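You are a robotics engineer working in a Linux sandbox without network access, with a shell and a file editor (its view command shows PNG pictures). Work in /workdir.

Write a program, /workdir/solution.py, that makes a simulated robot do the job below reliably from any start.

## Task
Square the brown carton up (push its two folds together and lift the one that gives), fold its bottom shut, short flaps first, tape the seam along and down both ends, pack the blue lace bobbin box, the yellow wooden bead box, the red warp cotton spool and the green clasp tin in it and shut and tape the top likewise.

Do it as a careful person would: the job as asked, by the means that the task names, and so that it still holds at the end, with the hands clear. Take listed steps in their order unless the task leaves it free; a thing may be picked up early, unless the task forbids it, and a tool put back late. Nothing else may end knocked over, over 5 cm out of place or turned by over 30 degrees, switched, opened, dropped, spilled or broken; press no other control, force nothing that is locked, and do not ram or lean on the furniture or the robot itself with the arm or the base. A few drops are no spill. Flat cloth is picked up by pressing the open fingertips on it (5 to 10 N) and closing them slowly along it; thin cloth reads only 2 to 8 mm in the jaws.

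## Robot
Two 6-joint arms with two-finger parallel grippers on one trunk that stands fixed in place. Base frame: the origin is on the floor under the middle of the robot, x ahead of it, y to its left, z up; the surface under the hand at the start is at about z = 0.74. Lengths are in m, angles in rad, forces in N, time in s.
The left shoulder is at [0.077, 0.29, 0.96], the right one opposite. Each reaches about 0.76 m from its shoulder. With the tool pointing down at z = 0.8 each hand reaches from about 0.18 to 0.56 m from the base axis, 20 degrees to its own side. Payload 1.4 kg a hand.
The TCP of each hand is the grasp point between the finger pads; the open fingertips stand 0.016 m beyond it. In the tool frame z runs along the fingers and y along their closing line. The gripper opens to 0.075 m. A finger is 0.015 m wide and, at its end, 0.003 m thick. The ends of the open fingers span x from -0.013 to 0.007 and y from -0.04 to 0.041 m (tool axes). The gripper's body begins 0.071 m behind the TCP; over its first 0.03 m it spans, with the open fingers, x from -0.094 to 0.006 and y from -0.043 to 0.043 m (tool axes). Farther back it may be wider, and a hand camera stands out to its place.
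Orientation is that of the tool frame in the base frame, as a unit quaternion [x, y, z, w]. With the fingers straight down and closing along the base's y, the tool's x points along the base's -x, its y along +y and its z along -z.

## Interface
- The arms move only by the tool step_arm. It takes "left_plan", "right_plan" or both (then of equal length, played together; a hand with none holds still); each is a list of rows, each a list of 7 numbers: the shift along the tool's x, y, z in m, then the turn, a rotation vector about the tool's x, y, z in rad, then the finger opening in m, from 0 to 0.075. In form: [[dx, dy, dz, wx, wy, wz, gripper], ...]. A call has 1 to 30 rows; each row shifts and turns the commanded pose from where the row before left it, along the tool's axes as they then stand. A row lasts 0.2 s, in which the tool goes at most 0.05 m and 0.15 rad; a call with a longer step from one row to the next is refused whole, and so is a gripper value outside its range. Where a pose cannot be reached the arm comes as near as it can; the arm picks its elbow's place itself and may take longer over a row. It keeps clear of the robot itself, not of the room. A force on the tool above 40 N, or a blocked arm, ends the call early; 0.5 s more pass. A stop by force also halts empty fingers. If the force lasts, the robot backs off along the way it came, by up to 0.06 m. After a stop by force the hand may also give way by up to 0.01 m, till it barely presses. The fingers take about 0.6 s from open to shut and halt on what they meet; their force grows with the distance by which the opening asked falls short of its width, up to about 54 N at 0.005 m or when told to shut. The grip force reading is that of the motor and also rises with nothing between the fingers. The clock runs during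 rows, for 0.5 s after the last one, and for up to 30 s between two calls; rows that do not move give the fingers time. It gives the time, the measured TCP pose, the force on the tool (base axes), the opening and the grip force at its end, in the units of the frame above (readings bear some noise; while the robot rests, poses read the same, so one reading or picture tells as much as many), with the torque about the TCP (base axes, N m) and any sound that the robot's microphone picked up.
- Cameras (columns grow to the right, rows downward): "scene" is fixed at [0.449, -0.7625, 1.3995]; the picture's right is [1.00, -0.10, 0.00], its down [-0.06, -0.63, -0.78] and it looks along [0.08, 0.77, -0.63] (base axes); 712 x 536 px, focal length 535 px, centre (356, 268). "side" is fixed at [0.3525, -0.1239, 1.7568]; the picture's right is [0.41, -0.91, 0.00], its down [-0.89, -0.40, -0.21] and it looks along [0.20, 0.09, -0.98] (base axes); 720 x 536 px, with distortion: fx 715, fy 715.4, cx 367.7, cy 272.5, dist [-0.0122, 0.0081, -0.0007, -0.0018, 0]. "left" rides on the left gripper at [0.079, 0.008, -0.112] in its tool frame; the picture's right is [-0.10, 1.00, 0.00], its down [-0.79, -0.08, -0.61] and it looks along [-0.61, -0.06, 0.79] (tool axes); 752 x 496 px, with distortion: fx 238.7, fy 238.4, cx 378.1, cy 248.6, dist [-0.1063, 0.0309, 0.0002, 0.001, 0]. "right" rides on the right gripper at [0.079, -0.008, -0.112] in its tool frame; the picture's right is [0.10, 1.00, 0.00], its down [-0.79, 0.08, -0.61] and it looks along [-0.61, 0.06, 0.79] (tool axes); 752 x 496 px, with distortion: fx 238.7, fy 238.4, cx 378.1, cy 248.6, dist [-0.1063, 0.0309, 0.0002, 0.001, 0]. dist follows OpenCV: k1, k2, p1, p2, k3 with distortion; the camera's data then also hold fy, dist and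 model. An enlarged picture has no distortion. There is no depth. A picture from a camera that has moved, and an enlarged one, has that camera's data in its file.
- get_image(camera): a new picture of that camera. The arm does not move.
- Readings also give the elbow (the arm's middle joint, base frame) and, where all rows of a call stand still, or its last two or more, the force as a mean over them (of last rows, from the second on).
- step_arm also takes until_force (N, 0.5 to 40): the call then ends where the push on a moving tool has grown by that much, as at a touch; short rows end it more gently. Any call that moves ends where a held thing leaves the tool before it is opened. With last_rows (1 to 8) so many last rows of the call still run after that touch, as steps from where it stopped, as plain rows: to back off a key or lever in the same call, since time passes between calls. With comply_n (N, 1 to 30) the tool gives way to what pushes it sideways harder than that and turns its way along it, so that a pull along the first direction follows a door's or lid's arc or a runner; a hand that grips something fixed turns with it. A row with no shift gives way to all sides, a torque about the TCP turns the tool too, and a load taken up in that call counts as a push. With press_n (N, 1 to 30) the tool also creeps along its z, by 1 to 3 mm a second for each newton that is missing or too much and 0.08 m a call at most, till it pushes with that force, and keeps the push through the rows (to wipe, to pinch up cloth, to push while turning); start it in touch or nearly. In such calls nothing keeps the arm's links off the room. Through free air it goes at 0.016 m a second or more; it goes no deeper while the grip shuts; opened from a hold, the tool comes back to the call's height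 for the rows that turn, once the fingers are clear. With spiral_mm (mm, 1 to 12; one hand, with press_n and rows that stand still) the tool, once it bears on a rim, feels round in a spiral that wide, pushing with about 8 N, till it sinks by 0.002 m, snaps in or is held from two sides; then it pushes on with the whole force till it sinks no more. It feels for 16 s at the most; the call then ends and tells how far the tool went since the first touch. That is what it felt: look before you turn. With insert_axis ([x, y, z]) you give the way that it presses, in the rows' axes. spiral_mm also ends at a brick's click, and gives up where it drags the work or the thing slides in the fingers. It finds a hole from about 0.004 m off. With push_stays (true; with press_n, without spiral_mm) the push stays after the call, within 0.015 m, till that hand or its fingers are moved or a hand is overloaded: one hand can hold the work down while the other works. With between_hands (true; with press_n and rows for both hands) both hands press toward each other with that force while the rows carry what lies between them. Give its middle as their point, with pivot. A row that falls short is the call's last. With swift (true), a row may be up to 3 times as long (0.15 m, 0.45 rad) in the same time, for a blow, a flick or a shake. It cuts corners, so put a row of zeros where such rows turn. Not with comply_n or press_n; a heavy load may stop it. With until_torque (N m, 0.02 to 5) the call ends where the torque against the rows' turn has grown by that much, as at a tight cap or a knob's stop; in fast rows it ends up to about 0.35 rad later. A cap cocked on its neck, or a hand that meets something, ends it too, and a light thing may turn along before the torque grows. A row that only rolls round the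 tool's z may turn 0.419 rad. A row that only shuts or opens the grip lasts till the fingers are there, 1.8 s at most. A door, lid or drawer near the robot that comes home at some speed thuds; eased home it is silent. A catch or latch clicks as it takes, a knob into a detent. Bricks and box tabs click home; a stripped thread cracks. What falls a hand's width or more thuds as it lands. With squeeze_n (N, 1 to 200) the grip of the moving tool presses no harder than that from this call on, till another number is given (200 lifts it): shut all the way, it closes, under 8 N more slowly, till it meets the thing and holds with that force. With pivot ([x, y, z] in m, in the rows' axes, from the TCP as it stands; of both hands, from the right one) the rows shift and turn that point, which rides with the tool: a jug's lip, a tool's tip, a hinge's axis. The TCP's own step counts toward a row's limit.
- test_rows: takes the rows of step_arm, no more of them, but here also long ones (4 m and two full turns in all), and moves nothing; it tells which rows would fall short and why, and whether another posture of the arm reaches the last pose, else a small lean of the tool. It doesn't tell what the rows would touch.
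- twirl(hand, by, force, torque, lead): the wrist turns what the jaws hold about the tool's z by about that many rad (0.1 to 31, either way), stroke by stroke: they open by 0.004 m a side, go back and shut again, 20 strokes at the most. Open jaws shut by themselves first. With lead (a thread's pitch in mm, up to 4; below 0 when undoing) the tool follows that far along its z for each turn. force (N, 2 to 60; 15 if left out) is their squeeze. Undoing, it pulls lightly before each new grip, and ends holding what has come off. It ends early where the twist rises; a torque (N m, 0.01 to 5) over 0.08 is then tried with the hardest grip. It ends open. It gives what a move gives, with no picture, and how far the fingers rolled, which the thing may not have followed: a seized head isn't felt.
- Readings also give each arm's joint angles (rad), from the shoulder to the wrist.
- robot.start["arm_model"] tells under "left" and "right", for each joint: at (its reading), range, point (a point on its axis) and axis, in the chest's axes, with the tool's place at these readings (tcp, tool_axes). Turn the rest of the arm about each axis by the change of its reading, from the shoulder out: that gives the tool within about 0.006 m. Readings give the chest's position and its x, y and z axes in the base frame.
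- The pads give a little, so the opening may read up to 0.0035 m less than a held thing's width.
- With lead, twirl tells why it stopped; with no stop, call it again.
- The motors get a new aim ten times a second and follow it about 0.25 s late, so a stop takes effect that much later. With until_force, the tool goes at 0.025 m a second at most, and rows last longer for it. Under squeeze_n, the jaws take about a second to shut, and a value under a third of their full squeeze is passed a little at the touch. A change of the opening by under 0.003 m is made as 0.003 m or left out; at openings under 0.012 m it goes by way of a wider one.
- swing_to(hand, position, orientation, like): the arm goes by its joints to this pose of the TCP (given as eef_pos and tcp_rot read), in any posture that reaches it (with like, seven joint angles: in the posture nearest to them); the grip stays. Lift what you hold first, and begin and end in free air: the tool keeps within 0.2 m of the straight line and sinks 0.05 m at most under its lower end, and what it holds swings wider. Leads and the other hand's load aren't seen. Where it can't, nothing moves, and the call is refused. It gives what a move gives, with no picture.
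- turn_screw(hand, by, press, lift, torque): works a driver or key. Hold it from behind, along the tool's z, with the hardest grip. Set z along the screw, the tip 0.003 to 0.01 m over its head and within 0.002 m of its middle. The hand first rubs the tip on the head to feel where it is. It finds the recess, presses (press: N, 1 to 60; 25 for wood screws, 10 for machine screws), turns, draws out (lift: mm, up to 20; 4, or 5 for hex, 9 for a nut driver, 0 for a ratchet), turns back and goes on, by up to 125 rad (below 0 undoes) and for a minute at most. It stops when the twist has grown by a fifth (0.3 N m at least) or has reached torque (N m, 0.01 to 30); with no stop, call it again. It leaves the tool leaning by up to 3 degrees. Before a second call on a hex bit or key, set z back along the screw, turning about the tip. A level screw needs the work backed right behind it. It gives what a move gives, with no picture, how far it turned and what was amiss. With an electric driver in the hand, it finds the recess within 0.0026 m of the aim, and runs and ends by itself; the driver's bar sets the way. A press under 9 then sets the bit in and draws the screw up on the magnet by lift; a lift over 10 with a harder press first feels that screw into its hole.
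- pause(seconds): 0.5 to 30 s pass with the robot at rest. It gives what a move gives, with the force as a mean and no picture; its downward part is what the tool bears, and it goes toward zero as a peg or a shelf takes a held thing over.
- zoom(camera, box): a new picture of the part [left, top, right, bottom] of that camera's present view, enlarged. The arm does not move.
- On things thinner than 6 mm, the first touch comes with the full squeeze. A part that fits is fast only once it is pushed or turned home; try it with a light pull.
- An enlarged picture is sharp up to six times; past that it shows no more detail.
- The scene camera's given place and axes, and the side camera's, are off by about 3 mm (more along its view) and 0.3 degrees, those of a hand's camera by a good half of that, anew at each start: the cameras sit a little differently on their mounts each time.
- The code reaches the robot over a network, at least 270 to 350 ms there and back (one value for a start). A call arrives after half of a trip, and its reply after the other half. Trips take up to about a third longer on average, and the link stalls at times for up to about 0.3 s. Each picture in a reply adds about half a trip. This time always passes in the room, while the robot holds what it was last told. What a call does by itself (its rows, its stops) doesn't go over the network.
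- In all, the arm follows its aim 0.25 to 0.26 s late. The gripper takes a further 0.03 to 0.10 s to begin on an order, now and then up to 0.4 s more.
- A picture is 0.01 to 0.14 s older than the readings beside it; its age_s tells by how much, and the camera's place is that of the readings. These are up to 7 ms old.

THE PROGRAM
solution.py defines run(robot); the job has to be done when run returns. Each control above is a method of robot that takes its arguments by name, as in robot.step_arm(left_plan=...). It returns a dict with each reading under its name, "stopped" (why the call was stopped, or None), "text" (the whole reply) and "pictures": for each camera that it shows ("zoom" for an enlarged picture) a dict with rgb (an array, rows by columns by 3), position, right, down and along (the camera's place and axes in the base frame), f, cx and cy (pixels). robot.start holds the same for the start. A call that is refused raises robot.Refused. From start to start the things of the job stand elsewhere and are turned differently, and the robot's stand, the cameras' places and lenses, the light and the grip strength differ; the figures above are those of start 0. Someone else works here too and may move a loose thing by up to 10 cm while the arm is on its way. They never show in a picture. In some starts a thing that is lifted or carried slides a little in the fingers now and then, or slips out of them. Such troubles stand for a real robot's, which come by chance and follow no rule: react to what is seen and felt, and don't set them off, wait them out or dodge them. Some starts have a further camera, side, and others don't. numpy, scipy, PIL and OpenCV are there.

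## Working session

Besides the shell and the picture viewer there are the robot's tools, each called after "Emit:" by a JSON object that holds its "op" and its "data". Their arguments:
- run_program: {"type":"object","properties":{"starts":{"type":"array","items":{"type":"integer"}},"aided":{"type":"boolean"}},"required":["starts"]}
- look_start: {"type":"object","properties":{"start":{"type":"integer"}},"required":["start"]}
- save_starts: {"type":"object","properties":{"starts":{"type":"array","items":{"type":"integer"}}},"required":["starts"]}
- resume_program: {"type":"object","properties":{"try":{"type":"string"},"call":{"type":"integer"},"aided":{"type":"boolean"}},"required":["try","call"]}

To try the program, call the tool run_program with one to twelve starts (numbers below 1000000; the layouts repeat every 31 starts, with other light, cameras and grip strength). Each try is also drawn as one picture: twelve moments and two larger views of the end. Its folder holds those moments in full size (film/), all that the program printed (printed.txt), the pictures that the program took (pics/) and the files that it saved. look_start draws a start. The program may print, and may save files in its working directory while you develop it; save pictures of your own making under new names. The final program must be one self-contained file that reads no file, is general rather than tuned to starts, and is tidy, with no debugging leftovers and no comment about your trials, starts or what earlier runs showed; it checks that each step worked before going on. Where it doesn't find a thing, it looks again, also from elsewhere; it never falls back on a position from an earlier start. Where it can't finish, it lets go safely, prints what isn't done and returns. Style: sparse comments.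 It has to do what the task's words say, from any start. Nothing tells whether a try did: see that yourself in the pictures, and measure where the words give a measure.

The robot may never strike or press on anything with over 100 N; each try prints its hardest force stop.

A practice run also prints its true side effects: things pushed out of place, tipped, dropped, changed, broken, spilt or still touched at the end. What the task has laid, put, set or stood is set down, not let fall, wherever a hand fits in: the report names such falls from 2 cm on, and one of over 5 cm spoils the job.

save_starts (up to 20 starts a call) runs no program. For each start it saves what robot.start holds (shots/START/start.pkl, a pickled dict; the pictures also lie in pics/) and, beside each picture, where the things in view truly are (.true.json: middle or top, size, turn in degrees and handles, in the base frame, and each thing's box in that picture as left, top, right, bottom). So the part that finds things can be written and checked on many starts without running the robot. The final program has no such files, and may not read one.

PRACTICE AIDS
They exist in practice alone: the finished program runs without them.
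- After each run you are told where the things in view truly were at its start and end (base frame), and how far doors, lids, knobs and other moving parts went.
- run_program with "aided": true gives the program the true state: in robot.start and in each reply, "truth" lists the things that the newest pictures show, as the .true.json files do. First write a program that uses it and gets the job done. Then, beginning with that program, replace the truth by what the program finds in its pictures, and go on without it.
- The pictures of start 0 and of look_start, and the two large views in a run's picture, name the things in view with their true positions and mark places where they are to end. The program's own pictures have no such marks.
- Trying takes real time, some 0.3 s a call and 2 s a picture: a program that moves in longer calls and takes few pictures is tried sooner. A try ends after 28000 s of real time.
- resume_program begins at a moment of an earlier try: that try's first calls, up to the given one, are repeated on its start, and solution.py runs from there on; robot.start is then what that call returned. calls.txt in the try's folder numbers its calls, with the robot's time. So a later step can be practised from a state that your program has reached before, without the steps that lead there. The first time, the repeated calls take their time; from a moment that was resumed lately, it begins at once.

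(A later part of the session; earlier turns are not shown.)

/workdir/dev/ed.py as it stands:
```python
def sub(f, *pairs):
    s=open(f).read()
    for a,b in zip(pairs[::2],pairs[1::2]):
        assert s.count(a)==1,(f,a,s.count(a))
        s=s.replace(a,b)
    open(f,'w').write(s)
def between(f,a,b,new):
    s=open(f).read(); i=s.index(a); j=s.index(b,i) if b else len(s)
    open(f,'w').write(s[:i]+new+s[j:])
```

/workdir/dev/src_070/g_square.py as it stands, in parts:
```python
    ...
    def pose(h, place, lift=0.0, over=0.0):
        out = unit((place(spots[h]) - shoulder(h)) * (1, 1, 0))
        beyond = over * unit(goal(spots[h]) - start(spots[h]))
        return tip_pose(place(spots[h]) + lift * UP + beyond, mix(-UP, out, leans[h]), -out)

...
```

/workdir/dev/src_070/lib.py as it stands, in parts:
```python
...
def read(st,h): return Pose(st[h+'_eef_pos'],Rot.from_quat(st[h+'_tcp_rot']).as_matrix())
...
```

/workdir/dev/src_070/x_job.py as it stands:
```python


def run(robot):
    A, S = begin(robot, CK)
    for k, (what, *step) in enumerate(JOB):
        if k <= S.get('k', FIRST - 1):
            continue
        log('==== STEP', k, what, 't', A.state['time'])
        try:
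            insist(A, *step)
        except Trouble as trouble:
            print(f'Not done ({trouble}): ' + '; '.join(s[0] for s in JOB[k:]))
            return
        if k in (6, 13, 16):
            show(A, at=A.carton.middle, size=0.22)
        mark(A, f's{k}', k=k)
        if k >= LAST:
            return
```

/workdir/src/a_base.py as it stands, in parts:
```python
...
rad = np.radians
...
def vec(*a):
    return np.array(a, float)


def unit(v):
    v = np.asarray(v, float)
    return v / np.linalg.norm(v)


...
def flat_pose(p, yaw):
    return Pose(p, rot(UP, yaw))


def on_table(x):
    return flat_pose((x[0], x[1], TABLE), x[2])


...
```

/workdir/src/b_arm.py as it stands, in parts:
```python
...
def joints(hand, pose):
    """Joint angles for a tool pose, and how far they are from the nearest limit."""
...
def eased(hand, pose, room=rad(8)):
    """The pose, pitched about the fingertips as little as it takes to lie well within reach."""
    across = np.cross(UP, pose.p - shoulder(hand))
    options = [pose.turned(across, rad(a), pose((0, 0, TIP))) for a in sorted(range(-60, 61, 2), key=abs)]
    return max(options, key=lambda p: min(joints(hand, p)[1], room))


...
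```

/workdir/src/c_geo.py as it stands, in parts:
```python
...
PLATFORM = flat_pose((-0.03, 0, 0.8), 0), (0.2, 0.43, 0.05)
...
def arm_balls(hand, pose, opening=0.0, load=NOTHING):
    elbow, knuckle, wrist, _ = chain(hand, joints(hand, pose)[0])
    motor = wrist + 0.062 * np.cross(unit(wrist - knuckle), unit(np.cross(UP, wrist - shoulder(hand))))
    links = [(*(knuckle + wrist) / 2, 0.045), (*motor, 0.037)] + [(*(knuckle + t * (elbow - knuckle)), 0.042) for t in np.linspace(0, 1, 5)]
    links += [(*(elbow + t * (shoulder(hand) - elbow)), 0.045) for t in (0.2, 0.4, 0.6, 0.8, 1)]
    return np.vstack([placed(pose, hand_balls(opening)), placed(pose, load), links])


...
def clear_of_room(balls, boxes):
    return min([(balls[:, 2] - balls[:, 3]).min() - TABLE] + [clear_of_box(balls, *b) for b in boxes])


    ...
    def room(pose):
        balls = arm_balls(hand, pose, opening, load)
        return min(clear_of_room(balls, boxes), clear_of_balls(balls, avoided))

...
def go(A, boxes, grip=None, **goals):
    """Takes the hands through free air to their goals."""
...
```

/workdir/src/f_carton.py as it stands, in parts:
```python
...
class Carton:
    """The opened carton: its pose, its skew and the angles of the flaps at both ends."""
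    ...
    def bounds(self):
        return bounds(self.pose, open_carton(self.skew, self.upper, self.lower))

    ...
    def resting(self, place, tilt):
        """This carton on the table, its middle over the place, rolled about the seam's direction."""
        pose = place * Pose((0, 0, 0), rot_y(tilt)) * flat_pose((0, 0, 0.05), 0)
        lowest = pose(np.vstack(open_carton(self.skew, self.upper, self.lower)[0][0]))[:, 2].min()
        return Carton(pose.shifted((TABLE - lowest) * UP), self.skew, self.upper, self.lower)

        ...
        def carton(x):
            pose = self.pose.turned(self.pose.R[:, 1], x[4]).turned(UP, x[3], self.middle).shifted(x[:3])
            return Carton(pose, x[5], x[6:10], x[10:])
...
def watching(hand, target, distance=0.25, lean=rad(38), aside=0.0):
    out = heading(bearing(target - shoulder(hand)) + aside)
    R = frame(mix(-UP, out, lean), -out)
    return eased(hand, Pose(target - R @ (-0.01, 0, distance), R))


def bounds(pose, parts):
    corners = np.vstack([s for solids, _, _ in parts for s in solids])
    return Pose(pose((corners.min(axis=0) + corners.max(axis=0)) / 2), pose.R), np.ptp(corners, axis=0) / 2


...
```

```bash
cd /workdir/src; cat k_pack.py l_job.py x_job.py cfg.py build.sh
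```

```text
# ---------------------------------------------------------------- packing

STAGE = on_table((0.405, 0.055, rad(8)))
FLOOR = -0.099
# Where in the carton each item is lowered, and how far it is then slid along the seam.
SLOTS = dict(zip(ITEMS, ((0.012, 0.015, 0), (-0.014, 0.046, 0.011), (-0.012, -0.022, 0.015), (-0.004, -0.063, 0))))


def contents(A, *without):
    return [bounds(A.carton.pose * pose, SHAPES[name]) for name, pose in A.packed.items() if name not in without]


def plan_pack(A, name):
    """The right hand's grip that suits both the item where it lies and a free place in the carton."""
    length, width, height = ITEMS[name][1]
    *wish, slide = SLOTS[name]
    outside = room(A, name, 'carton') + A.carton.panels()[:8]
    inside = A.carton.panels()[:8] + contents(A)
    opening = min(OPEN, width + 0.024)
    corners = item_shape(name)
    rim = np.column_stack([np.vstack([corners, (corners + np.roll(corners, 2, axis=0)) / 2]), np.zeros(2 * len(corners))])

    def way(spin, pitch, depth, along, lean, x, y, swing):
        start = A.things[name].turned(UP, spin if name in ROUND else np.pi * round(spin / np.pi))
        grip = item_grip(name, pitch, depth, along * (length - width))
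        slot = A.carton.pose * flat_pose((x, y, FLOOR), np.copysign(np.pi / 2, y) + swing)
        end = slot.turned(slot.R[:, 0], lean)
        return slot, start * grip, end.shifted((slot.p[2] - end(corners)[:, 2].min()) * UP) * grip

    def cost(spin, pitch, depth, along, lean, x, y, swing):
        slot, pick, put = way(spin, pitch, depth, along, lean, x, y, swing)
        wishes = (0.018 - depth) / 0.02, along / 2, lean / 0.4, (x - wish[0]) / 0.03, (y - wish[1]) / 0.03, swing / 0.5
        gap = min(clear_of_box(placed(slot, rim), *box) for box in inside)
        return (np.square(wishes).sum() + max(0, 1 - gap / 0.012) ** 2
                + sum(hardship('right', pose, opening, outside, 0.012) for pose in (pick, pick.back(0.075)))
                + hardship('right', put.shifted(slide * A.carton.pose.R[:, 1]), width + 0.004, inside, 0.008))

    x, price = cheapest(cost, (-np.pi, np.pi), (-0.55, 0.65), (0.01, 0.02), (-0.8, 0.8), (-0.2, 0.2), (-0.03, 0.03), (-0.07, 0.07), (-0.3, 0.3))
    log('   pack', name, np.degrees(x[[0, 1, 4, 7]]).round(), x[[2, 3, 5, 6]], round(price, 2))
    return price, *way(*x), opening


def over_carton(A, pose):
    return eased('right', A.carton.pose * pose.shifted(0.195 * UP), rad(3))


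def find_packed(A, name, *guesses):
    """Looks for the item on the carton's floor, and notes its place if it is there."""
    views = look_all(A)
    carton = A.carton.fitted(views)
    A.carton = carton if carton.support > 0.45 else A.carton
    hiding = [pose(CUBE * half) for pose, half in A.carton.panels()[:8] + contents(A, name)]
    parts = lambda x: [(s, paint, hiding) for s, paint, _ in moved(A.carton.pose * flat_pose((*x[:2], FLOOR), x[2]), SHAPES[name])]
    anywhere = np.mgrid[-0.04:0.04:4j, -0.07:0.07:5j, 0:2.4:1j if name in ROUND else 4j].reshape(3, -1).T
    for tries, enough in ([numbers(g) for g in guesses], 0.35), (anywhere, 0.45):
        fits = [Fit(views, parts, x, (0.012, 0.012, 1e-3 if name in ROUND else 0.2)).solve(24) for x in tries]
        fit = max(fits, key=lambda f: f.support, default=None)
        if fit:
            log('   packed', name, fit.x, round(fit.support, 2), int(fit.hits.sum()), true_of(A, name))
        if fit and fit.support > enough:
            A.packed[name] = flat_pose((*fit.x[:2], FLOOR), fit.x[2])
            return True
    return False


def shove(A, name, pose):
    """Pushes an item against the far wall, to leave room for the fingers beside it."""
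    x, y, _ = pose.p
    half = ITEMS[name][1][1] / 2

    def at(x, height):
        return A.carton.pose * tip_pose((x, y, FLOOR + height), (0.1 + 4.5 * x, 0.15, -1), (0, -1, 0))

    near, far = x - half - 0.014, 0.0685 - 2 * half - 0.001
    A.move(right=at(near, 0.06), grip={'right': 0})
    A.move(right=at(near, 0.012), step=0.015)
    A.move(right=[at(far, 0.012), at(far - 0.008, 0.012), at(0, 0.06)], step=0.01)
    return flat_pose((0.068 - half, y, FLOOR), np.pi / 2)


def pack(A, name):
    width = ITEMS[name][1][1]
    bring(A, PACKING, 0.035, 12)
    if name not in A.things:
        rest(A, 'left')
        go(A, room(A), right=over_carton(A, flat_pose((0, -0.02, FLOOR), np.pi / 2) * item_grip(name, 0.2, 0.015)))
        if find_packed(A, name):
            return
        seek(A, name)
    stage = free_place(A, name, STAGE, 0.02)
    if np.linalg.norm(A.things[name].p - stage.p) > 0.04 or plan_pack(A, name)[0] > 1:
        shift_item(A, name, stage)
    rest(A, 'left')
    slot = put = None

    def plan():
        nonlocal slot, put
        price, slot, pick, put, opening = plan_pack(A, name)
        if price > 2.5 or np.linalg.norm(A.things[name].p - stage.p) > 0.06:
            raise Trouble(f'the {name} lies awkwardly')
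        slot, put = [A.carton.pose.inv() * pose for pose in (slot, put)]
        return pick, opening

    pick = take(A, 'right', name, width, plan)
    A.load['right'] = item_balls(name, pick.inv() * A.things[name])
    A.move(right=eased('right', pick.shifted(0.09 * UP), rad(3)))
    A.carton = approach(A, None, right=over_carton(A, put))
    box, slide = A.carton.pose, vec(0, SLOTS[name][2], 0)
    del A.things[name]
    A.move(right=[over_carton(A, put), box * put.shifted(0.05 * UP)], step=0.02)
    A.move(right=box * put.shifted(0.014 * UP), step=0.012)
    error = np.clip(A.read('right').p - A.cmd['right'].p, -0.004, 0.004)
    log('   lowering', error)
    A.move(right=[(box * put.shifted(d)).shifted(-0.7 * error) for d in (0, slide)], step=0.007, rest=1)
    del A.held['right']
    A.load['right'], slot = NOTHING, slot.shifted(slide)
    A.jaws('right', width + 0.006)
    A.move(right=box * put.shifted(slide).back(0.04), step=0.015)
    if not A.packed:
        slot = shove(A, name, slot)
    A.move(right=[eased('right', box * put.shifted(0.1 * UP), rad(3)), over_carton(A, put)])
    A.jaws('right', OPEN)
    if not find_packed(A, name, slot):
        raise Trouble(f'the {name} is not seen in the carton')


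# ---------------------------------------------------------------- the job

WORKPLACE = on_table((0.44, -0.15, 0)), (0.18, 0.235, 0.1)


def get_ready(A):
    A.calibrate(A.survey())
    for name in SHAPES:
        if name not in A.things:
            seek(A, name)


def clear_table(A):
    """Takes the tape gun and the items out of the carton's way."""
    flat = A.things['carton']
    sweep = [bounds(flat.toward(SQUARING, t), SHAPES['carton']) for t in np.linspace(0.2, 1, 5)]
    if not A.things['gun'].near(Pose(A.things['gun'].p, GUN_READY.R), 1, 10):
        shift_gun(A, free_place(A, 'gun', GUN_READY, 0.02, sweep))
    for name in sorted(ITEMS, key=lambda n: A.things[n].p[0] if n in A.things else 0):
        if name not in A.things:
            seek(A, name)
        if min(clear_of_box(outline_points(name, A.things[name]), *box) - gap for box, gap in [(WORKPLACE, 0)] + [(b, 0.012) for b in sweep]) < 0:
            shift_item(A, name, free_place(A, name, on_table((0.47, 0.25, 0)), 0.035, sweep + [WORKPLACE]))


def open_up(A):
    for _ in range(8):
        see_flat(A)
        start = A.things['carton']
        if start.near(SQUARING, 0.022, 7):
            return square(A)
        drag(A, on_table((*SQUARING.p[:2], start.yaw + np.clip(wrap(SQUARING.yaw - start.yaw), -0.6, 0.6))))
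    raise Trouble('the flat carton does not come to its place')


def shut(A, most):
    inspect(A)
    if A.carton.upper[:2].max() < rad(25):
        if not A.carton.place.near(TAPING, 0.07, 50):
            bring(A, TAPING)
        before = A.carton.upper.copy()
        fold_short(A, most)
        views = inspect(A)
        if not A.carton.short_flaps_down(views[0]):
            A.carton.upper = np.minimum(before, 0)
            raise Trouble('a short flap stays up')
    if not A.carton.place.near(TAPING, 0.03, 10):
        bring(A, TAPING, 0.03, 10)
    fold_long(A)
    inspect(A, 0.12)
    if A.carton.upper[:2].min() < rad(32):
        raise Trouble('a long flap stays up')


def seal(A):
    bring(A, TAPING, 0.03, 10)
    tape(A)
    views = inspect(A)
    go(A, room(A), right=watching('right', A.carton.pose((0, -0.1, -0.03)), 0.18, rad(52), rad(80)))
    depth = A.carton.taped(views + A.look('right'))
    log('   taped', depth)
    if not (depth > 0.1).all():
        raise Trouble('the tape does not cover the seam and both ends')


def open_top(A):
    bring(A, PACKING, 0.018, 6)
    spread(A)
    A.doubts = A.carton.variants([2, 3], rad(-5))
    inspect(A, 0.15)
    if A.carton.upper[2:].max() > rad(-16):
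        raise Trouble('a short flap stands in the way')


def put_back(A):
    shift_gun(A, A.home)
    if not A.things['gun'].near(A.home, 0.03, 15):
        raise Trouble('the tape gun is not back in its place')


def let_go(A):
    """Sets down what is held and draws both hands back."""
    for h in HANDS:
        try:
            if h in A.held:
                name, _, pose, _ = A.held[h]
                A.move(**{h: eased(h, A.read(h).back(0.03).shifted(0.06 * UP))})
                go(A, room(A, name), **{h: eased(h, pose.shifted(0.07 * UP))})
                set_down(A, h, pose)
            A.load[h] = NOTHING
            A.move(**{h: A.read(h)}, grip={h: min(OPEN, A.opening(h) + 0.008)}, squeeze_n=200)
            A.move(**{h: eased(h, A.read(h).back(0.06).shifted(0.02 * UP))}, step=0.02)
            A.reset(h)
        except (Trouble, A.robot.Refused) as trouble:
            print(f'While letting go: {trouble}')


def insist(A, step, *arguments):
    for tries_left in range(3, -1, -1):
        try:
            return step(A, *arguments)
        except (Trouble, A.robot.Refused) as trouble:
            print(f'Setback: {trouble}')
            log('!!SETBACK', step.__name__, trouble)
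            let_go(A)
            if not tries_left:
                raise Trouble(trouble)


JOB = [('find the things', get_ready),
       ('make room', clear_table),
       ('square the carton up', open_up),
       ('stand it bottom up', upend),
       ('fold the bottom shut', shut, 157),
       ('tape the bottom', seal),
       ('change ends', change_ends),
       ('turn the carton over', turn_over),
       ('open the top', open_top),
       *[(f'pack the {name}', pack, name) for name in ITEMS],
       ('fold the top shut', shut, 150),
       ('tape the top', seal),
       ('put the tape gun back', put_back)]


def run(robot):
    A, S = begin(robot, CK)
    for k, (what, *step) in enumerate(JOB):
        if k < FIRST or FIRST == 0 and k <= S.get('k', -1):
            continue
        log('==== STEP', k, what, 't', A.state['time'])
        try:
            insist(A, *step)
        except Trouble as trouble:
            print(f'Not done ({trouble}): ' + '; '.join(s[0] for s in JOB[k:]))
            return
        if k in (5, 12, 14):
            show(A, at=A.carton.middle, size=0.22)
        mark(A, f's{k}', k=k)
        if k >= LAST:
            return
FIRST, LAST = 0, 99
#!/bin/bash
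# build.sh [-r RUN NAME] files...
cd /workdir/src
CK="CK = None"
if [ "$1" = "-r" ]; then d=$(ls -d /workdir/runs/$2* | head -1); CK="CK = '$(cat $d/ck_$3.txt)'"; echo $(basename $d) $(grep "MARK $3 " $d/log.txt); shift 3; fi
{ cat [a-w]_*.py; for f in "$@"; do cat $f; done; echo; echo "$CK"; } > ../solution.py
python3 -m py_compile ../solution.py
```

```bash
cd /workdir/src; cat > /tmp/e.py <<'EOF'
exec(open('/workdir/dev/ed.py').read())
sub('l_job.py', """    go(A, room(A), right=watching('right', A.carton.pose((0, -0.1, -0.03)), 0.18, rad(52), rad(80)))
""", """    near_end = watching('right', A.carton.pose((0, -0.1, -0.03)), 0.18, rad(54), rad(75))
    go(A, room(A), right=eased('right', near_end * flat_pose((0, 0, 0), rad(22))))
""")
EOF
python3 /tmp/e.py; cat > /tmp/t.py <<'EOF'
exec(open('/workdir/src/lib.py').read())
c=Carton(on_table((0,0,0))*flat_pose((0,0,0.1),0),0,rad([90,90,90,90]),rad([90,90,90,90]))
for dx,dy,da in [(0,0,0),(0.02,0.02,10),(-0.02,-0.02,-10),(0.02,-0.02,10),(-0.02,0.02,-10)]:
    k=c.resting(on_table((0.43+dx,-0.145+dy,rad(42+da))),0)
    near_end = watching('right', k.pose((0, -0.1, -0.03)), 0.18, rad(54), rad(75))
    p=eased('right', near_end * flat_pose((0, 0, 0), rad(22)))
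    q,m=joints('right',p)
    cam=p((0.079,-0.008,-0.112))
    t=k.pose((0,-0.1015,-0.025))
    print(np.degrees(q).round(),np.degrees(m).round(), (unit(cam-t)@k.pose.R@vec(0,-1,0)).round(2), round(clear_of_room(arm_balls('right',p,0.075),[PLATFORM,k.bounds()]),3), p.p.round(3))
EOF
python3 /tmp/t.py; cat dev.py | head -120
```

```text
[ -24.   42.   72.   77.   36. -101.] 11.0 0.59 0.065 [ 0.482 -0.37   0.909]
[-18.  50.  58.  80.  36. -97.] 8.0 0.49 0.065 [ 0.522 -0.338  0.909]
[ -30.   37.   80.   79.   38. -105.] 9.0 0.67 0.065 [ 0.44  -0.399  0.909]
[-24.  48.  61.  79.  36. -98.] 9.0 0.43 0.065 [ 0.51  -0.377  0.909]
[ -24.   38.   78.   79.   38. -104.] 9.0 0.73 0.065 [ 0.454 -0.361  0.909]
# ---- dev only
import pickle, base64, zlib
np.set_printoptions(precision=4, suppress=True, linewidth=200)
LOG = open('log.txt', 'w')
REC = []


def log(*a):
    print(*a, file=LOG, flush=True)


class Proxy:
    def __init__(self, robot, n=0):
        self._r = robot
        self.n = n
        self.start = robot.start
        self.Refused = robot.Refused
        self.truth = {}; self.now = {}
        self._take(robot.start)

    def _take(self, r):
        t = r.get('truth')
        if t:
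            t = t['things'] if isinstance(t, dict) else t
            self.now = {x['name']: x for x in t}
            self.truth.update(self.now)

    def __getattr__(self, name):
        f = getattr(self._r, name)
        def call(**kw):
            r = f(**kw)
            self.n += 1
            self._take(r)
            return r
        return call


_send = Arms.send


def send(self, track, **options):
    for h, t in track.items():
        m = margin(h, t)
        if m < 0.026:
            k = int(np.argmin([joints(h, p)[1] for p in t]))
            log('   !!MARGIN', h, round(np.degrees(m), 1), 'call', self.robot.n + 1, 'row', k, np.round(np.degrees(joints(h, t[k])[0])))
    n = max(map(len, track.values()))
    at = lambda h, k: actual(h, track[h][k], self.fault[h]) if h in track else self.cmd[h]
    apart = min((clear_of_balls(*[arm_balls(h, at(h, k), self.grip[h]) for h in HANDS]), k) for k in range(n))
    if apart[0] < 0.015:
        log('   !!APART', round(apart[0], 3), 'row', apart[1], 'of', n, 'call', self.robot.n + 1)
    aim = {h: actual(h, t[-1], self.fault[h]) for h, t in track.items()}
    try:
        _send(self, track, **options)
    finally:
        report(self, track, aim)


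def report(self, track, aim):
    REC.append((self.robot.n, {h: (c.p, c.R) for h, c in self.cmd.items()}, {k: v for k, v in self.state.items() if k != 'pictures'}))
    extra = [l[:110] for l in self.state['text'].split('\n') if not l.startswith(('time', 'left_', 'right_', 'chest', 'stops so')) and 'joints allow' not in l]
    for h in track:
        m = self.read(h)
        i = lambda v: ' '.join(f'{x:.0f}' for x in v)
        log(f"#{self.robot.n} t{self.state['time']:.0f} {h[0]} [{i(m.p * 1000)}] e[{i((m.p - aim[h].p) * 1000)}|"
            f"{i(np.degrees(Rot.from_matrix(m.R @ aim[h].R.T).as_rotvec()))}] F[{i(self.force(h))}] o{self.opening(h) * 1000:.1f}", extra or '')
        extra = None


Arms.send = send


def show(arms, cam='scene', at=None, size=0.2):
    r = arms.robot
    if at is not None:
        c = CAMS[cam]
        q = np.array([c['right'], c['down'], c['along']]) @ (np.asarray(at) - c['position'])
        x, y, w = c['cx'] + c['f'] * q[0] / q[2], c['cy'] + c['f'] * q[1] / q[2], c['f'] * size / q[2]
        H, W = c['shape']
        x, y = np.clip(x, w, W - w), np.clip(y, 0.75 * w, H - 0.75 * w)
        r.zoom(camera=cam, box=[int(x - w), int(y - 0.75 * w), int(x + w), int(y + 0.75 * w)])
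    else:
        r.get_image(camera=cam)
    th = getattr(r, 'now', {})
    short = lambda n: ''.join(w[0] for w in n.split()[2:4])
    log(f'   PIC{r.n}', ' '.join(f"{short(n)}={t['now']:.0f}" for n, t in sorted(th.items()) if 'now' in t and 'carton' in n),
        *[f"{n[-6:]}{t['centre']} {t.get('yaw', '')} {t.get('tilt', '')}" for n, t in sorted(th.items()) if n in ('brown carton', 'red tape gun')])
    return th


CAMS = {}


def truth(A):
    t = A.robot.truth
    if 'brown carton left wall' in t and 'brown carton right wall' in t:
        l, r = [vec(*t[f'brown carton {n} wall']['centre']) for n in HANDS]
        short = lambda n: ''.join(w[0] for w in n.split()[2:4])
        log('   TRUE ', (l + r) / 2, round(np.degrees(bearing(l - r)) - 90), ' '.join(f"{short(n)}={x['now']:.0f}" for n, x in sorted(t.items()) if 'now' in x and 'carton' in n))


def begin(robot, packed=None):
    """Returns the robot and a dict of saved variables."""
    if packed is None:
        arms = Robot(Proxy(robot))
        for k, c in robot.start['pictures'].items():
            CAMS[k] = {**{a: b for a, b in c.items() if a != 'rgb'}, 'shape': c['rgb'].shape[:2]}
        return arms, {}
    n, state, cams, truth, saved = loads(zlib.decompress(base64.b64decode(packed)))
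    arms = Robot.__new__(Robot)
    arms.carton = None; arms.heard = ''; arms.held = {}; arms.packed = {}; arms.doubts = []; arms.home = None; arms.table = None
    arms.__dict__.update(state)
    arms.robot, arms.state = Proxy(robot, n), robot.start
    if arms.carton: c = arms.carton; arms.carton = Carton(c.pose, c.skew, c.upper, c.lower)
    arms.robot.truth = truth
    CAMS.update(cams)
    return arms, saved


def dumps(x):
```

```bash
cd /workdir/src; ./build.sh dev.py x_job.py cfg.py; cat /workdir/logs.sh; df -h /workdir | tail -1
```

```text
#!/bin/bash
# logs.sh pattern : matching log lines of all starts of the newest run
n=$(ls /workdir/runs | tail -1 | cut -d_ -f1); date
for d in /workdir/runs/${n}_*; do echo "--- $(basename $d)"; grep -- "$1" $d/log.txt | cut -c1-${2:-200}; tail -4 $d/printed.txt | cut -c1-200; done
/dev/vda        252G  3.9G   78G   5% /
```

Emit:
{"op": "run_program", "data": {"starts": [1,3,4,5,6,9,10,11,12,13,14,15], "aided": true}}

```text
start 1: the program ran to its end; ended at 1110 s after 591 calls; force stops 0; side effects: none; picture: runs/071_start1/film.png
truly, at the start (base frame, m): blue lace bobbin box middle [0.447, 0.212, 0.754], turned 10.0 degrees; brown carton inside top [0.398, -0.108, 0.813], turned -100.0 degrees; yellow wooden bead box middle [0.624, 0.046, 0.758], turned -94.0 degrees; red warp cotton spool middle [0.374, 0.136, 0.761], turned -70.0 degrees; green clasp tin middle [0.532, 0.117, 0.757], turned 14.0 degrees; brown carton back bottom flap middle [0.332, -0.238, 0.75], turned to 0.0 degrees (shut 90.0, open 0.0); brown carton front bottom flap middle [0.358, -0.1, 0.741], turned to 0.0 degrees (shut 90.0, open 0.0); brown carton left bottom flap middle [0.366, -0.071, 0.747], turned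 to 0.0 degrees (shut 90.0, open 0.0); brown carton right bottom flap middle [0.33, -0.268, 0.744], turned to -0.0 degrees (shut 90.0, open 0.0); brown carton back wall middle [0.416, -0.253, 0.75], turned to 178.0 degrees (shut 90.0, open 0.0); brown carton left wall middle [0.447, -0.086, 0.747], turned to 2.0 degrees (shut 90.0, open 0.0); brown carton right wall middle [0.411, -0.283, 0.744], turned to 2.0 degrees (shut 90.0, open 0.0); brown carton back top flap middle [0.5, -0.269, 0.75], turned to 0.0 degrees (shut 90.0, open 0.0); brown carton left top flap middle [0.528, -0.101, 0.747], turned to 0.0 degrees (shut 90.0, open 0.0); brown carton front top flap middle [0.526, -0.131, 0.741], turned to 0.0 degrees (shut 90.0, open 0.0); brown carton right top flap middle [0.492, -0.298, 0.744], turned to -0.0 degrees (shut 90.0, open 0.0)
truly, at the end (base frame, m): brown carton middle [0.487, -0.098, 0.791], turned -49.0 degrees; red tape gun middle [0.523, -0.451, 0.769], turned 23.0 degrees; brown carton left top flap middle [0.391, -0.095, 0.838], turned to 90.0 degrees (shut 90.0, open 0.0); brown carton left wall middle [0.367, -0.069, 0.791], turned to 89.0 degrees (shut 90.0, open 0.0); brown carton front top flap middle [0.46, -0.121, 0.841], turned to 90.3 degrees (shut 90.0, open 0.0); brown carton back top flap middle [0.407, -0.17, 0.841], turned to 90.2 degrees (shut 90.0, open 0.0); brown carton right wall middle [0.5, -0.222, 0.791], turned to 89.0 degrees (shut 90.0, open 0.0); brown carton right top flap middle [0.477, -0.196, 0.838], turned to 90.0 degrees (shut 90.0, open 0.0); brown carton back wall middle [0.38, -0.193, 0.791], turned to 91.0 degrees (shut 90.0, open 0.0)
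truly, parts that move: brown carton back bottom flap turns from 90 (shut) to 0 (open) degrees: 0 at the start, -30.5 to 90.4 on the way, 90 at the end; brown carton front bottom flap turns from 90 (shut) to 0 (open) degrees: 0 at the start, 0 to 90.5 on the way, 90 at the end; brown carton left bottom flap turns from 90 (shut) to 0 (open) degrees: 0 at the start, -0.1 to 159.5 on the way, 89.7 at the end; brown carton right bottom flap turns from 90 (shut) to 0 (open) degrees: -0 at the start, -0 to 159.7 on the way, 89.7 at the end; brown carton back wall turns from 90 (shut) to 0 (open) degrees: 178 at the start, 45 to 178 on the way, 91 at the end; brown carton left wall turns from 90 (shut) to 0 (open) degrees: 2 at the start, 2 to 135 on the way, 89 at the end; brown carton right wall turns from 90 (shut) to 0 (open) degrees: 2 at the start, 2 to 135 on the way, 89 at the end; brown carton back top flap turns from 90 (shut) to 0 (open) degrees: 0 at the start, 0 to 90.3 on the way, 90.2 at the end
Setback: a long flap stays up

start 3: the program ran to its end; ended at 1141 s after 597 calls; force stops 0; side effects: none; picture: runs/071_start3/film.png
truly, at the start (base frame, m): blue lace bobbin box middle [0.412, 0.129, 0.754], turned -137.0 degrees; brown carton inside top [0.444, -0.07, 0.813], turned -75.0 degrees; yellow wooden bead box middle [0.701, 0.038, 0.758], turned 40.0 degrees; red warp cotton spool middle [0.557, 0.111, 0.761], turned -31.0 degrees; green clasp tin middle [0.503, 0.245, 0.757], turned -32.0 degrees; brown carton back bottom flap middle [0.44, -0.216, 0.75], turned to 0.0 degrees (shut 90.0, open 0.0); brown carton front bottom flap middle [0.404, -0.081, 0.741], turned to 0.0 degrees (shut 90.0, open 0.0); brown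 carton left bottom flap middle [0.4, -0.051, 0.747], turned to 0.0 degrees (shut 90.0, open 0.0); brown carton right bottom flap middle [0.452, -0.244, 0.744], turned to -0.0 degrees (shut 90.0, open 0.0); brown carton back wall middle [0.523, -0.194, 0.75], turned to 178.0 degrees (shut 90.0, open 0.0); brown carton left wall middle [0.479, -0.029, 0.747], turned to 2.0 degrees (shut 90.0, open 0.0); brown carton right wall middle [0.531, -0.223, 0.744], turned to 2.0 degrees (shut 90.0, open 0.0); brown carton back top flap middle [0.606, -0.172, 0.75], turned to 0.0 degrees (shut 90.0, open 0.0); brown carton front top flap middle [0.569, -0.036, 0.741], turned to 0.0 degrees (shut 90.0, open 0.0); brown carton left top flap middle [0.558, -0.008, 0.747], turned to 0.0 degrees (shut 90.0, open 0.0); brown carton right top flap middle [0.61, -0.202, 0.744], turned to -0.0 degrees (shut 90.0, open 0.0)
truly, at the end (base frame, m): brown carton middle [0.469, -0.096, 0.791], turned -44.0 degrees; brown carton inside top [0.42, -0.147, 0.747], turned -44.0 degrees; red tape gun middle [0.575, -0.44, 0.769], turned -5.0 degrees; brown carton left top flap middle [0.373, -0.102, 0.838], turned to 90.0 degrees (shut 90.0, open 0.0); brown carton left wall middle [0.347, -0.078, 0.791], turned to 88.9 degrees (shut 90.0, open 0.0); brown carton right wall middle [0.495, -0.218, 0.791], turned to 88.9 degrees (shut 90.0, open 0.0); brown carton front top flap middle [0.445, -0.121, 0.841], turned to 90.3 degrees (shut 90.0, open 0.0); brown carton right top flap middle [0.468, -0.194, 0.838], turned to 90.0 degrees (shut 90.0, open 0.0); brown carton back wall middle [0.373, -0.201, 0.791], turned to 91.1 degrees (shut 90.0, open 0.0); brown carton back top flap middle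 [0.397, -0.175, 0.841], turned to 90.2 degrees (shut 90.0, open 0.0); brown carton back bottom flap middle [0.397, -0.175, 0.741], turned to 90.0 degrees (shut 90.0, open 0.0)
truly, parts that move: brown carton back bottom flap turns from 90 (shut) to 0 (open) degrees: 0 at the start, -30.4 to 90.4 on the way, 90 at the end; brown carton front bottom flap turns from 90 (shut) to 0 (open) degrees: 0 at the start, 0 to 90.5 on the way, 90 at the end; brown carton left bottom flap turns from 90 (shut) to 0 (open) degrees: 0 at the start, 0 to 158.3 on the way, 89.7 at the end; brown carton right bottom flap turns from 90 (shut) to 0 (open) degrees: -0 at the start, -0 to 160.2 on the way, 89.7 at the end; brown carton back wall turns from 90 (shut) to 0 (open) degrees: 178 at the start, 45 to 178 on the way, 91.1 at the end; brown carton left wall turns from 90 (shut) to 0 (open) degrees: 2 at the start, 2 to 135 on the way, 88.9 at the end; brown carton right wall turns from 90 (shut) to 0 (open) degrees: 2 at the start, 2 to 135 on the way, 88.9 at the end; brown carton back top flap turns from 90 (shut) to 0 (open) degrees: 0 at the start, -0.9 to 90.4 on the way, 90.2 at the end
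Setback: a long flap stays up

start 4: the program ran to its end; ended at 1084 s after 583 calls; force stops 0; side effects: none; picture: runs/071_start4/film.png
truly, at the start (base frame, m): brown carton middle [0.52, -0.133, 0.741], turned -101.0 degrees; blue lace bobbin box middle [0.637, 0.066, 0.754], turned 88.0 degrees; brown carton inside top [0.476, -0.124, 0.813], turned -101.0 degrees; yellow wooden bead box middle [0.656, 0.188, 0.758], turned 109.0 degrees; red warp cotton spool middle [0.438, 0.151, 0.761], turned -101.0 degrees; green clasp tin middle [0.554, 0.238, 0.757], turned -101.0 degrees; brown carton back bottom flap middle [0.41, -0.254, 0.75], turned to 0.0 degrees (shut 90.0, open 0.0); brown carton right bottom flap middle [0.407, -0.284, 0.744], turned to -0.0 degrees (shut 90.0, open 0.0); brown carton front bottom flap middle [0.436, -0.117, 0.741], turned to 0.0 degrees (shut 90.0, open 0.0); brown carton left bottom flap middle [0.445, -0.088, 0.747], turned to 0.0 degrees (shut 90.0, open 0.0); brown carton back wall middle [0.494, -0.27, 0.75], turned to 178.0 degrees (shut 90.0, open 0.0); brown carton right wall middle [0.488, -0.3, 0.744], turned to 2.0 degrees (shut 90.0, open 0.0); brown carton left wall middle [0.526, -0.103, 0.747], turned to 2.0 degrees (shut 90.0, open 0.0); brown carton back top flap middle [0.578, -0.286, 0.75], turned to 0.0 degrees (shut 90.0, open 0.0); brown carton right top flap middle [0.569, -0.315, 0.744], turned to -0.0 degrees (shut 90.0, open 0.0); brown carton front top flap middle [0.604, -0.149, 0.741], turned to 0.0 degrees (shut 90.0, open 0.0)
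truly, at the end (base frame, m): brown carton middle [0.486, -0.102, 0.791], turned -50.0 degrees; red tape gun middle [0.563, -0.489, 0.769], turned 11.0 degrees; brown carton left top flap middle [0.389, -0.098, 0.838], turned to 90.0 degrees (shut 90.0, open 0.0); brown carton left wall middle [0.366, -0.071, 0.791], turned to 90.0 degrees (shut 90.0, open 0.0); brown carton front top flap middle [0.459, -0.125, 0.841], turned to 90.3 degrees (shut 90.0, open 0.0); brown carton back top flap middle [0.404, -0.171, 0.841], turned to 90.2 degrees (shut 90.0, open 0.0); brown carton right wall middle [0.497, -0.226, 0.791], turned to 90.0 degrees (shut 90.0, open 0.0); brown carton back wall middle [0.377, -0.194, 0.791], turned to 90.0 degrees (shut 90.0, open 0.0); brown carton right top flap middle [0.474, -0.199, 0.838], turned to 90.0 degrees (shut 90.0, open 0.0)
truly, parts that move: brown carton back bottom flap turns from 90 (shut) to 0 (open) degrees: 0 at the start, -29.9 to 90.5 on the way, 90 at the end; brown carton right bottom flap turns from 90 (shut) to 0 (open) degrees: -0 at the start, -0 to 160.2 on the way, 89.7 at the end; brown carton front bottom flap turns from 90 (shut) to 0 (open) degrees: 0 at the start, 0 to 90.5 on the way, 90 at the end; brown carton left bottom flap turns from 90 (shut) to 0 (open) degrees: 0 at the start, 0 to 161.1 on the way, 89.7 at the end; brown carton back wall turns from 90 (shut) to 0 (open) degrees: 178 at the start, 45 to 178 on the way, 90 at the end; brown carton right wall turns from 90 (shut) to 0 (open) degrees: 2 at the start, 2 to 135 on the way, 90 at the end; brown carton left wall turns from 90 (shut) to 0 (open) degrees: 2 at the start, 2 to 135 on the way, 90 at the end; brown carton back top flap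 turns from 90 (shut) to 0 (open) degrees: 0 at the start, -1.1 to 90.3 on the way, 90.2 at the end
Setback: an arm was stopped (stopped in row 7 (right hand): the held thing left the tool; the commanded pose is now the measured one)

start 5: the program ran to its end; ended at 1289 s after 721 calls; force stops 0; side effects: none; picture: runs/071_start5/film.png
truly, at the start (base frame, m): blue lace bobbin box middle [0.41, 0.165, 0.754], turned 71.0 degrees; brown carton inside top [0.411, -0.088, 0.813], turned -107.0 degrees; yellow wooden bead box middle [0.639, -0.003, 0.758], turned 157.0 degrees; red warp cotton spool middle [0.552, 0.099, 0.761], turned 39.0 degrees; green clasp tin middle [0.538, 0.205, 0.757], turned 111.0 degrees; brown carton back bottom flap middle [0.331, -0.21, 0.75], turned to 0.0 degrees (shut 90.0, open 0.0); brown carton front bottom flap middle [0.372, -0.076, 0.741], turned to 0.0 degrees (shut 90.0, open 0.0); brown carton back wall middle [0.413, -0.235, 0.75], turned to 178.0 degrees (shut 90.0, open 0.0); brown carton right bottom flap middle [0.325, -0.24, 0.744], turned to -0.0 degrees (shut 90.0, open 0.0); brown carton left bottom flap middle [0.384, -0.049, 0.747], turned to 0.0 degrees (shut 90.0, open 0.0); brown carton right wall middle [0.404, -0.264, 0.744], turned to 2.0 degrees (shut 90.0, open 0.0); brown carton left wall middle [0.463, -0.073, 0.747], turned to 2.0 degrees (shut 90.0, open 0.0); brown carton back top flap middle [0.494, -0.26, 0.75], turned to 0.0 degrees (shut 90.0, open 0.0); brown carton front top flap middle [0.535, -0.126, 0.741], turned to 0.0 degrees (shut 90.0, open 0.0); brown carton right top flap middle [0.482, -0.288, 0.744], turned to -0.0 degrees (shut 90.0, open 0.0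); brown carton left top flap middle [0.541, -0.097, 0.747], turned to 0.0 degrees (shut 90.0, open 0.0)
truly, at the end (base frame, m): brown carton middle [0.495, -0.1, 0.791], turned -55.0 degrees; blue lace bobbin box middle [0.464, -0.11, 0.76], turned 127.0 degrees; yellow wooden bead box middle [0.389, -0.11, 0.764], turned -59.0 degrees; red warp cotton spool middle [0.429, -0.159, 0.765], turned 151.0 degrees; green clasp tin middle [0.468, -0.197, 0.764], turned -178.0 degrees; brown carton left top flap middle [0.4, -0.088, 0.838], turned to 90.0 degrees (shut 90.0, open 0.0); brown carton front top flap middle [0.466, -0.12, 0.841], turned to 90.3 degrees (shut 90.0, open 0.0); brown carton left wall middle [0.379, -0.059, 0.791], turned to 88.7 degrees (shut 90.0, open 0.0); red tape gun middle [0.546, -0.55, 0.769], turned 100.0 degrees; brown carton back top flap middle [0.409, -0.164, 0.841], turned to 90.2 degrees (shut 90.0, open 0.0); brown carton right top flap middle [0.475, -0.197, 0.838], turned to 90.0 degrees (shut 90.0, open 0.0); brown carton left bottom flap middle [0.4, -0.088, 0.745], turned to 89.7 degrees (shut 90.0, open 0.0); brown carton front bottom flap middle [0.466, -0.12, 0.741], turned to 90.0 degrees (shut 90.0, open 0.0); brown carton back wall middle [0.38, -0.185, 0.791], turned to 91.3 degrees (shut 90.0, open 0.0); brown carton back bottom flap middle [0.409, -0.164, 0.741], turned to 90.0 degrees (shut 90.0, open 0.0); brown carton right wall middle [0.496, -0.226, 0.791], turned to 88.7 degrees (shut 90.0, open 0.0)
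truly, parts that move: brown carton back bottom flap turns from 90 (shut) to 0 (open) degrees: 0 at the start, -30.5 to 90.5 on the way, 90 at the end; brown carton front bottom flap turns from 90 (shut) to 0 (open) degrees: 0 at the start, 0 to 90.5 on the way, 90 at the end; brown carton back wall turns from 90 (shut) to 0 (open) degrees: 178 at the start, 45 to 178 on the way, 91.3 at the end; brown carton right bottom flap turns from 90 (shut) to 0 (open) degrees: -0 at the start, -0 to 161.4 on the way, 89.7 at the end; brown carton left bottom flap turns from 90 (shut) to 0 (open) degrees: 0 at the start, 0 to 157.3 on the way, 89.7 at the end; brown carton right wall turns from 90 (shut) to 0 (open) degrees: 2 at the start, 2 to 135 on the way, 88.7 at the end; brown carton left wall turns from 90 (shut) to 0 (open) degrees: 2 at the start, 2 to 135 on the way, 88.7 at the end; brown carton back top flap turns from 90 (shut) to 0 (open) degrees: 0 at the start, -1.1 to 90.3 on the way, 90.2 at the end
Setback: a long flap stays up
Setback: row 1 steps farther than a row can; nothing moved
While letting go: row 1 steps farther than a row can; nothing moved
Setback: no smooth way for an arm
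Setback: row 1 steps farther than a row can; nothing moved
While letting go: row 1 steps farther than a row can; nothing moved
Setback: no smooth way for an arm
Not done (no smooth way for an arm): tape the top; put the tape gun back

start 6: the program ran to its end; ended at 707 s after 446 calls; force stops 0; side effects: none; picture: runs/071_start6/film.png
truly, at the start (base frame, m): blue lace bobbin box middle [0.372, 0.214, 0.754], turned 80.0 degrees; brown carton inside top [0.4, -0.05, 0.813], turned -90.0 degrees; yellow wooden bead box middle [0.634, 0.239, 0.758], turned 33.0 degrees; red warp cotton spool middle [0.583, 0.091, 0.761], turned 24.0 degrees; green clasp tin middle [0.465, 0.113, 0.757], turned -9.0 degrees; brown carton back bottom flap middle [0.359, -0.19, 0.75], turned to 0.0 degrees (shut 90.0, open 0.0); brown carton front bottom flap middle [0.36, -0.05, 0.741], turned to 0.0 degrees (shut 90.0, open 0.0); brown carton left bottom flap middle [0.363, -0.02, 0.747], turned to 0.0 degrees (shut 90.0, open 0.0); brown carton right bottom flap middle [0.363, -0.22, 0.744], turned to -0.0 degrees (shut 90.0, open 0.0); brown carton back wall middle [0.445, -0.19, 0.75], turned to 178.0 degrees (shut 90.0, open 0.0); brown carton left wall middle [0.445, -0.02, 0.747], turned to 2.0 degrees (shut 90.0, open 0.0); brown carton right wall middle [0.445, -0.22, 0.744], turned to 2.0 degrees (shut 90.0, open 0.0); brown carton back top flap middle [0.53, -0.19, 0.75], turned to 0.0 degrees (shut 90.0, open 0.0); brown carton front top flap middle [0.53, -0.05, 0.741], turned to 0.0 degrees (shut 90.0, open 0.0); brown carton left top flap middle [0.527, -0.02, 0.747], turned to 0.0 degrees (shut 90.0, open 0.0); brown carton right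 top flap middle [0.527, -0.22, 0.744], turned to -0.0 degrees (shut 90.0, open 0.0)
truly, at the end (base frame, m): brown carton middle [0.508, -0.184, 0.791], turned -85.0 degrees; blue lace bobbin box middle [0.477, -0.174, 0.76], turned 97.0 degrees; brown carton inside top [0.437, -0.19, 0.747], turned -85.0 degrees; yellow wooden bead box middle [0.634, 0.239, 0.758], turned 33.0 degrees; red warp cotton spool middle [0.47, 0.249, 0.761], turned -21.0 degrees; green clasp tin middle [0.465, 0.113, 0.757], turned -9.0 degrees; brown carton back top flap middle [0.366, -0.203, 0.877], turned to 0.5 degrees (shut 90.0, open 0.0); brown carton left top flap middle [0.425, -0.067, 0.862], turned to -46.7 degrees (shut 90.0, open 0.0); brown carton front top flap middle [0.508, -0.184, 0.877], turned to 0.2 degrees (shut 90.0, open 0.0); brown carton back wall middle [0.366, -0.203, 0.791], turned to 92.7 degrees (shut 90.0, open 0.0); brown carton right top flap middle [0.449, -0.321, 0.862], turned to -47.9 degrees (shut 90.0, open 0.0); brown carton left wall middle [0.428, -0.092, 0.791], turned to 87.3 degrees (shut 90.0, open 0.0); brown carton right wall middle [0.445, -0.295, 0.791], turned to 87.3 degrees (shut 90.0, open 0.0); brown carton back bottom flap middle [0.401, -0.2, 0.742], turned to 90.1 degrees (shut 90.0, open 0.0); brown carton left bottom flap middle [0.433, -0.127, 0.745], turned to 89.9 degrees (shut 90.0, open 0.0); brown carton right bottom flap middle [0.441, -0.259, 0.745], turned to 89.9 degrees (shut 90.0, open 0.0)
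truly, parts that move: brown carton back bottom flap turns from 90 (shut) to 0 (open) degrees: 0 at the start, -30.6 to 90.4 on the way, 90.1 at the end; brown carton front bottom flap turns from 90 (shut) to 0 (open) degrees: 0 at the start, 0 to 90.5 on the way, 90.2 at the end; brown carton left bottom flap turns from 90 (shut) to 0 (open) degrees: 0 at the start, 0 to 159 on the way, 89.9 at the end; brown carton right bottom flap turns from 90 (shut) to 0 (open) degrees: -0 at the start, -0 to 158.4 on the way, 89.9 at the end; brown carton back wall turns from 90 (shut) to 0 (open) degrees: 178 at the start, 45 to 178 on the way, 92.7 at the end; brown carton left wall turns from 90 (shut) to 0 (open) degrees: 2 at the start, 2 to 135 on the way, 87.3 at the end; brown carton right wall turns from 90 (shut) to 0 (open) degrees: 2 at the start, 2 to 135 on the way, 87.3 at the end; brown carton back top flap turns from 90 (shut) to 0 (open) degrees: 0 at the start, 0 to 4.1 on the way, 0.5 at the end
Setback: the yellow wooden bead box is nowhere to be seen
Setback: the yellow wooden bead box is nowhere to be seen
Setback: the yellow wooden bead box is nowhere to be seen
Setback: the yellow wooden bead box is nowhere to be seen
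Not done (the yellow wooden bead box is nowhere to be seen): pack the yellow wooden bead box; pack the red warp cotton spool; pack the green clasp tin; fold the top shut; tape the top; put the tape gun back

start 9: the program ran to its end; ended at 1331 s after 700 calls; force stops 0; side effects: none; picture: runs/071_start9/film.png
truly, at the start (base frame, m): brown carton middle [0.418, -0.097, 0.741], turned -50.0 degrees; blue lace bobbin box middle [0.324, 0.104, 0.754], turned -13.0 degrees; brown carton inside top [0.383, -0.126, 0.813], turned -50.0 degrees; yellow wooden bead box middle [0.347, 0.186, 0.758], turned 14.0 degrees; red warp cotton spool middle [0.462, 0.129, 0.761], turned -90.0 degrees; green clasp tin middle [0.608, 0.032, 0.757], turned 39.0 degrees; brown carton left bottom flap middle [0.335, -0.126, 0.747], turned to 0.0 degrees (shut 90.0, open 0.0); brown carton front bottom flap middle [0.352, -0.152, 0.741], turned to 0.0 degrees (shut 90.0, open 0.0); brown carton left wall middle [0.398, -0.074, 0.747], turned to 2.0 degrees (shut 90.0, open 0.0); brown carton left top flap middle [0.461, -0.021, 0.747], turned to 0.0 degrees (shut 90.0, open 0.0); brown carton back bottom flap middle [0.442, -0.259, 0.75], turned to 0.0 degrees (shut 90.0, open 0.0); brown carton front top flap middle [0.483, -0.042, 0.741], turned to 0.0 degrees (shut 90.0, open 0.0); brown carton back wall middle [0.507, -0.204, 0.75], turned to 178.0 degrees (shut 90.0, open 0.0); brown carton right bottom flap middle [0.464, -0.28, 0.744], turned to -0.0 degrees (shut 90.0, open 0.0); brown carton right wall middle [0.527, -0.228, 0.744], turned to 2.0 degrees (shut 90.0, open 0.0); brown carton back top flap middle [0.573, -0.15, 0.75], turned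 to 0.0 degrees (shut 90.0, open 0.0)
truly, at the end (base frame, m): brown carton middle [0.491, -0.096, 0.791], turned -48.0 degrees; red tape gun middle [0.492, -0.466, 0.769], turned 31.0 degrees; brown carton left top flap middle [0.394, -0.096, 0.838], turned to 90.0 degrees (shut 90.0, open 0.0); brown carton left wall middle [0.37, -0.069, 0.791], turned to 89.5 degrees (shut 90.0, open 0.0); brown carton front top flap middle [0.465, -0.12, 0.841], turned to 90.3 degrees (shut 90.0, open 0.0); brown carton back top flap middle [0.412, -0.169, 0.841], turned to 90.2 degrees (shut 90.0, open 0.0); brown carton right top flap middle [0.482, -0.194, 0.838], turned to 90.0 degrees (shut 90.0, open 0.0); brown carton back wall middle [0.385, -0.193, 0.791], turned to 90.5 degrees (shut 90.0, open 0.0); brown carton right wall middle [0.506, -0.22, 0.791], turned to 89.5 degrees (shut 90.0, open 0.0); brown carton back bottom flap middle [0.412, -0.169, 0.741], turned to 90.0 degrees (shut 90.0, open 0.0)
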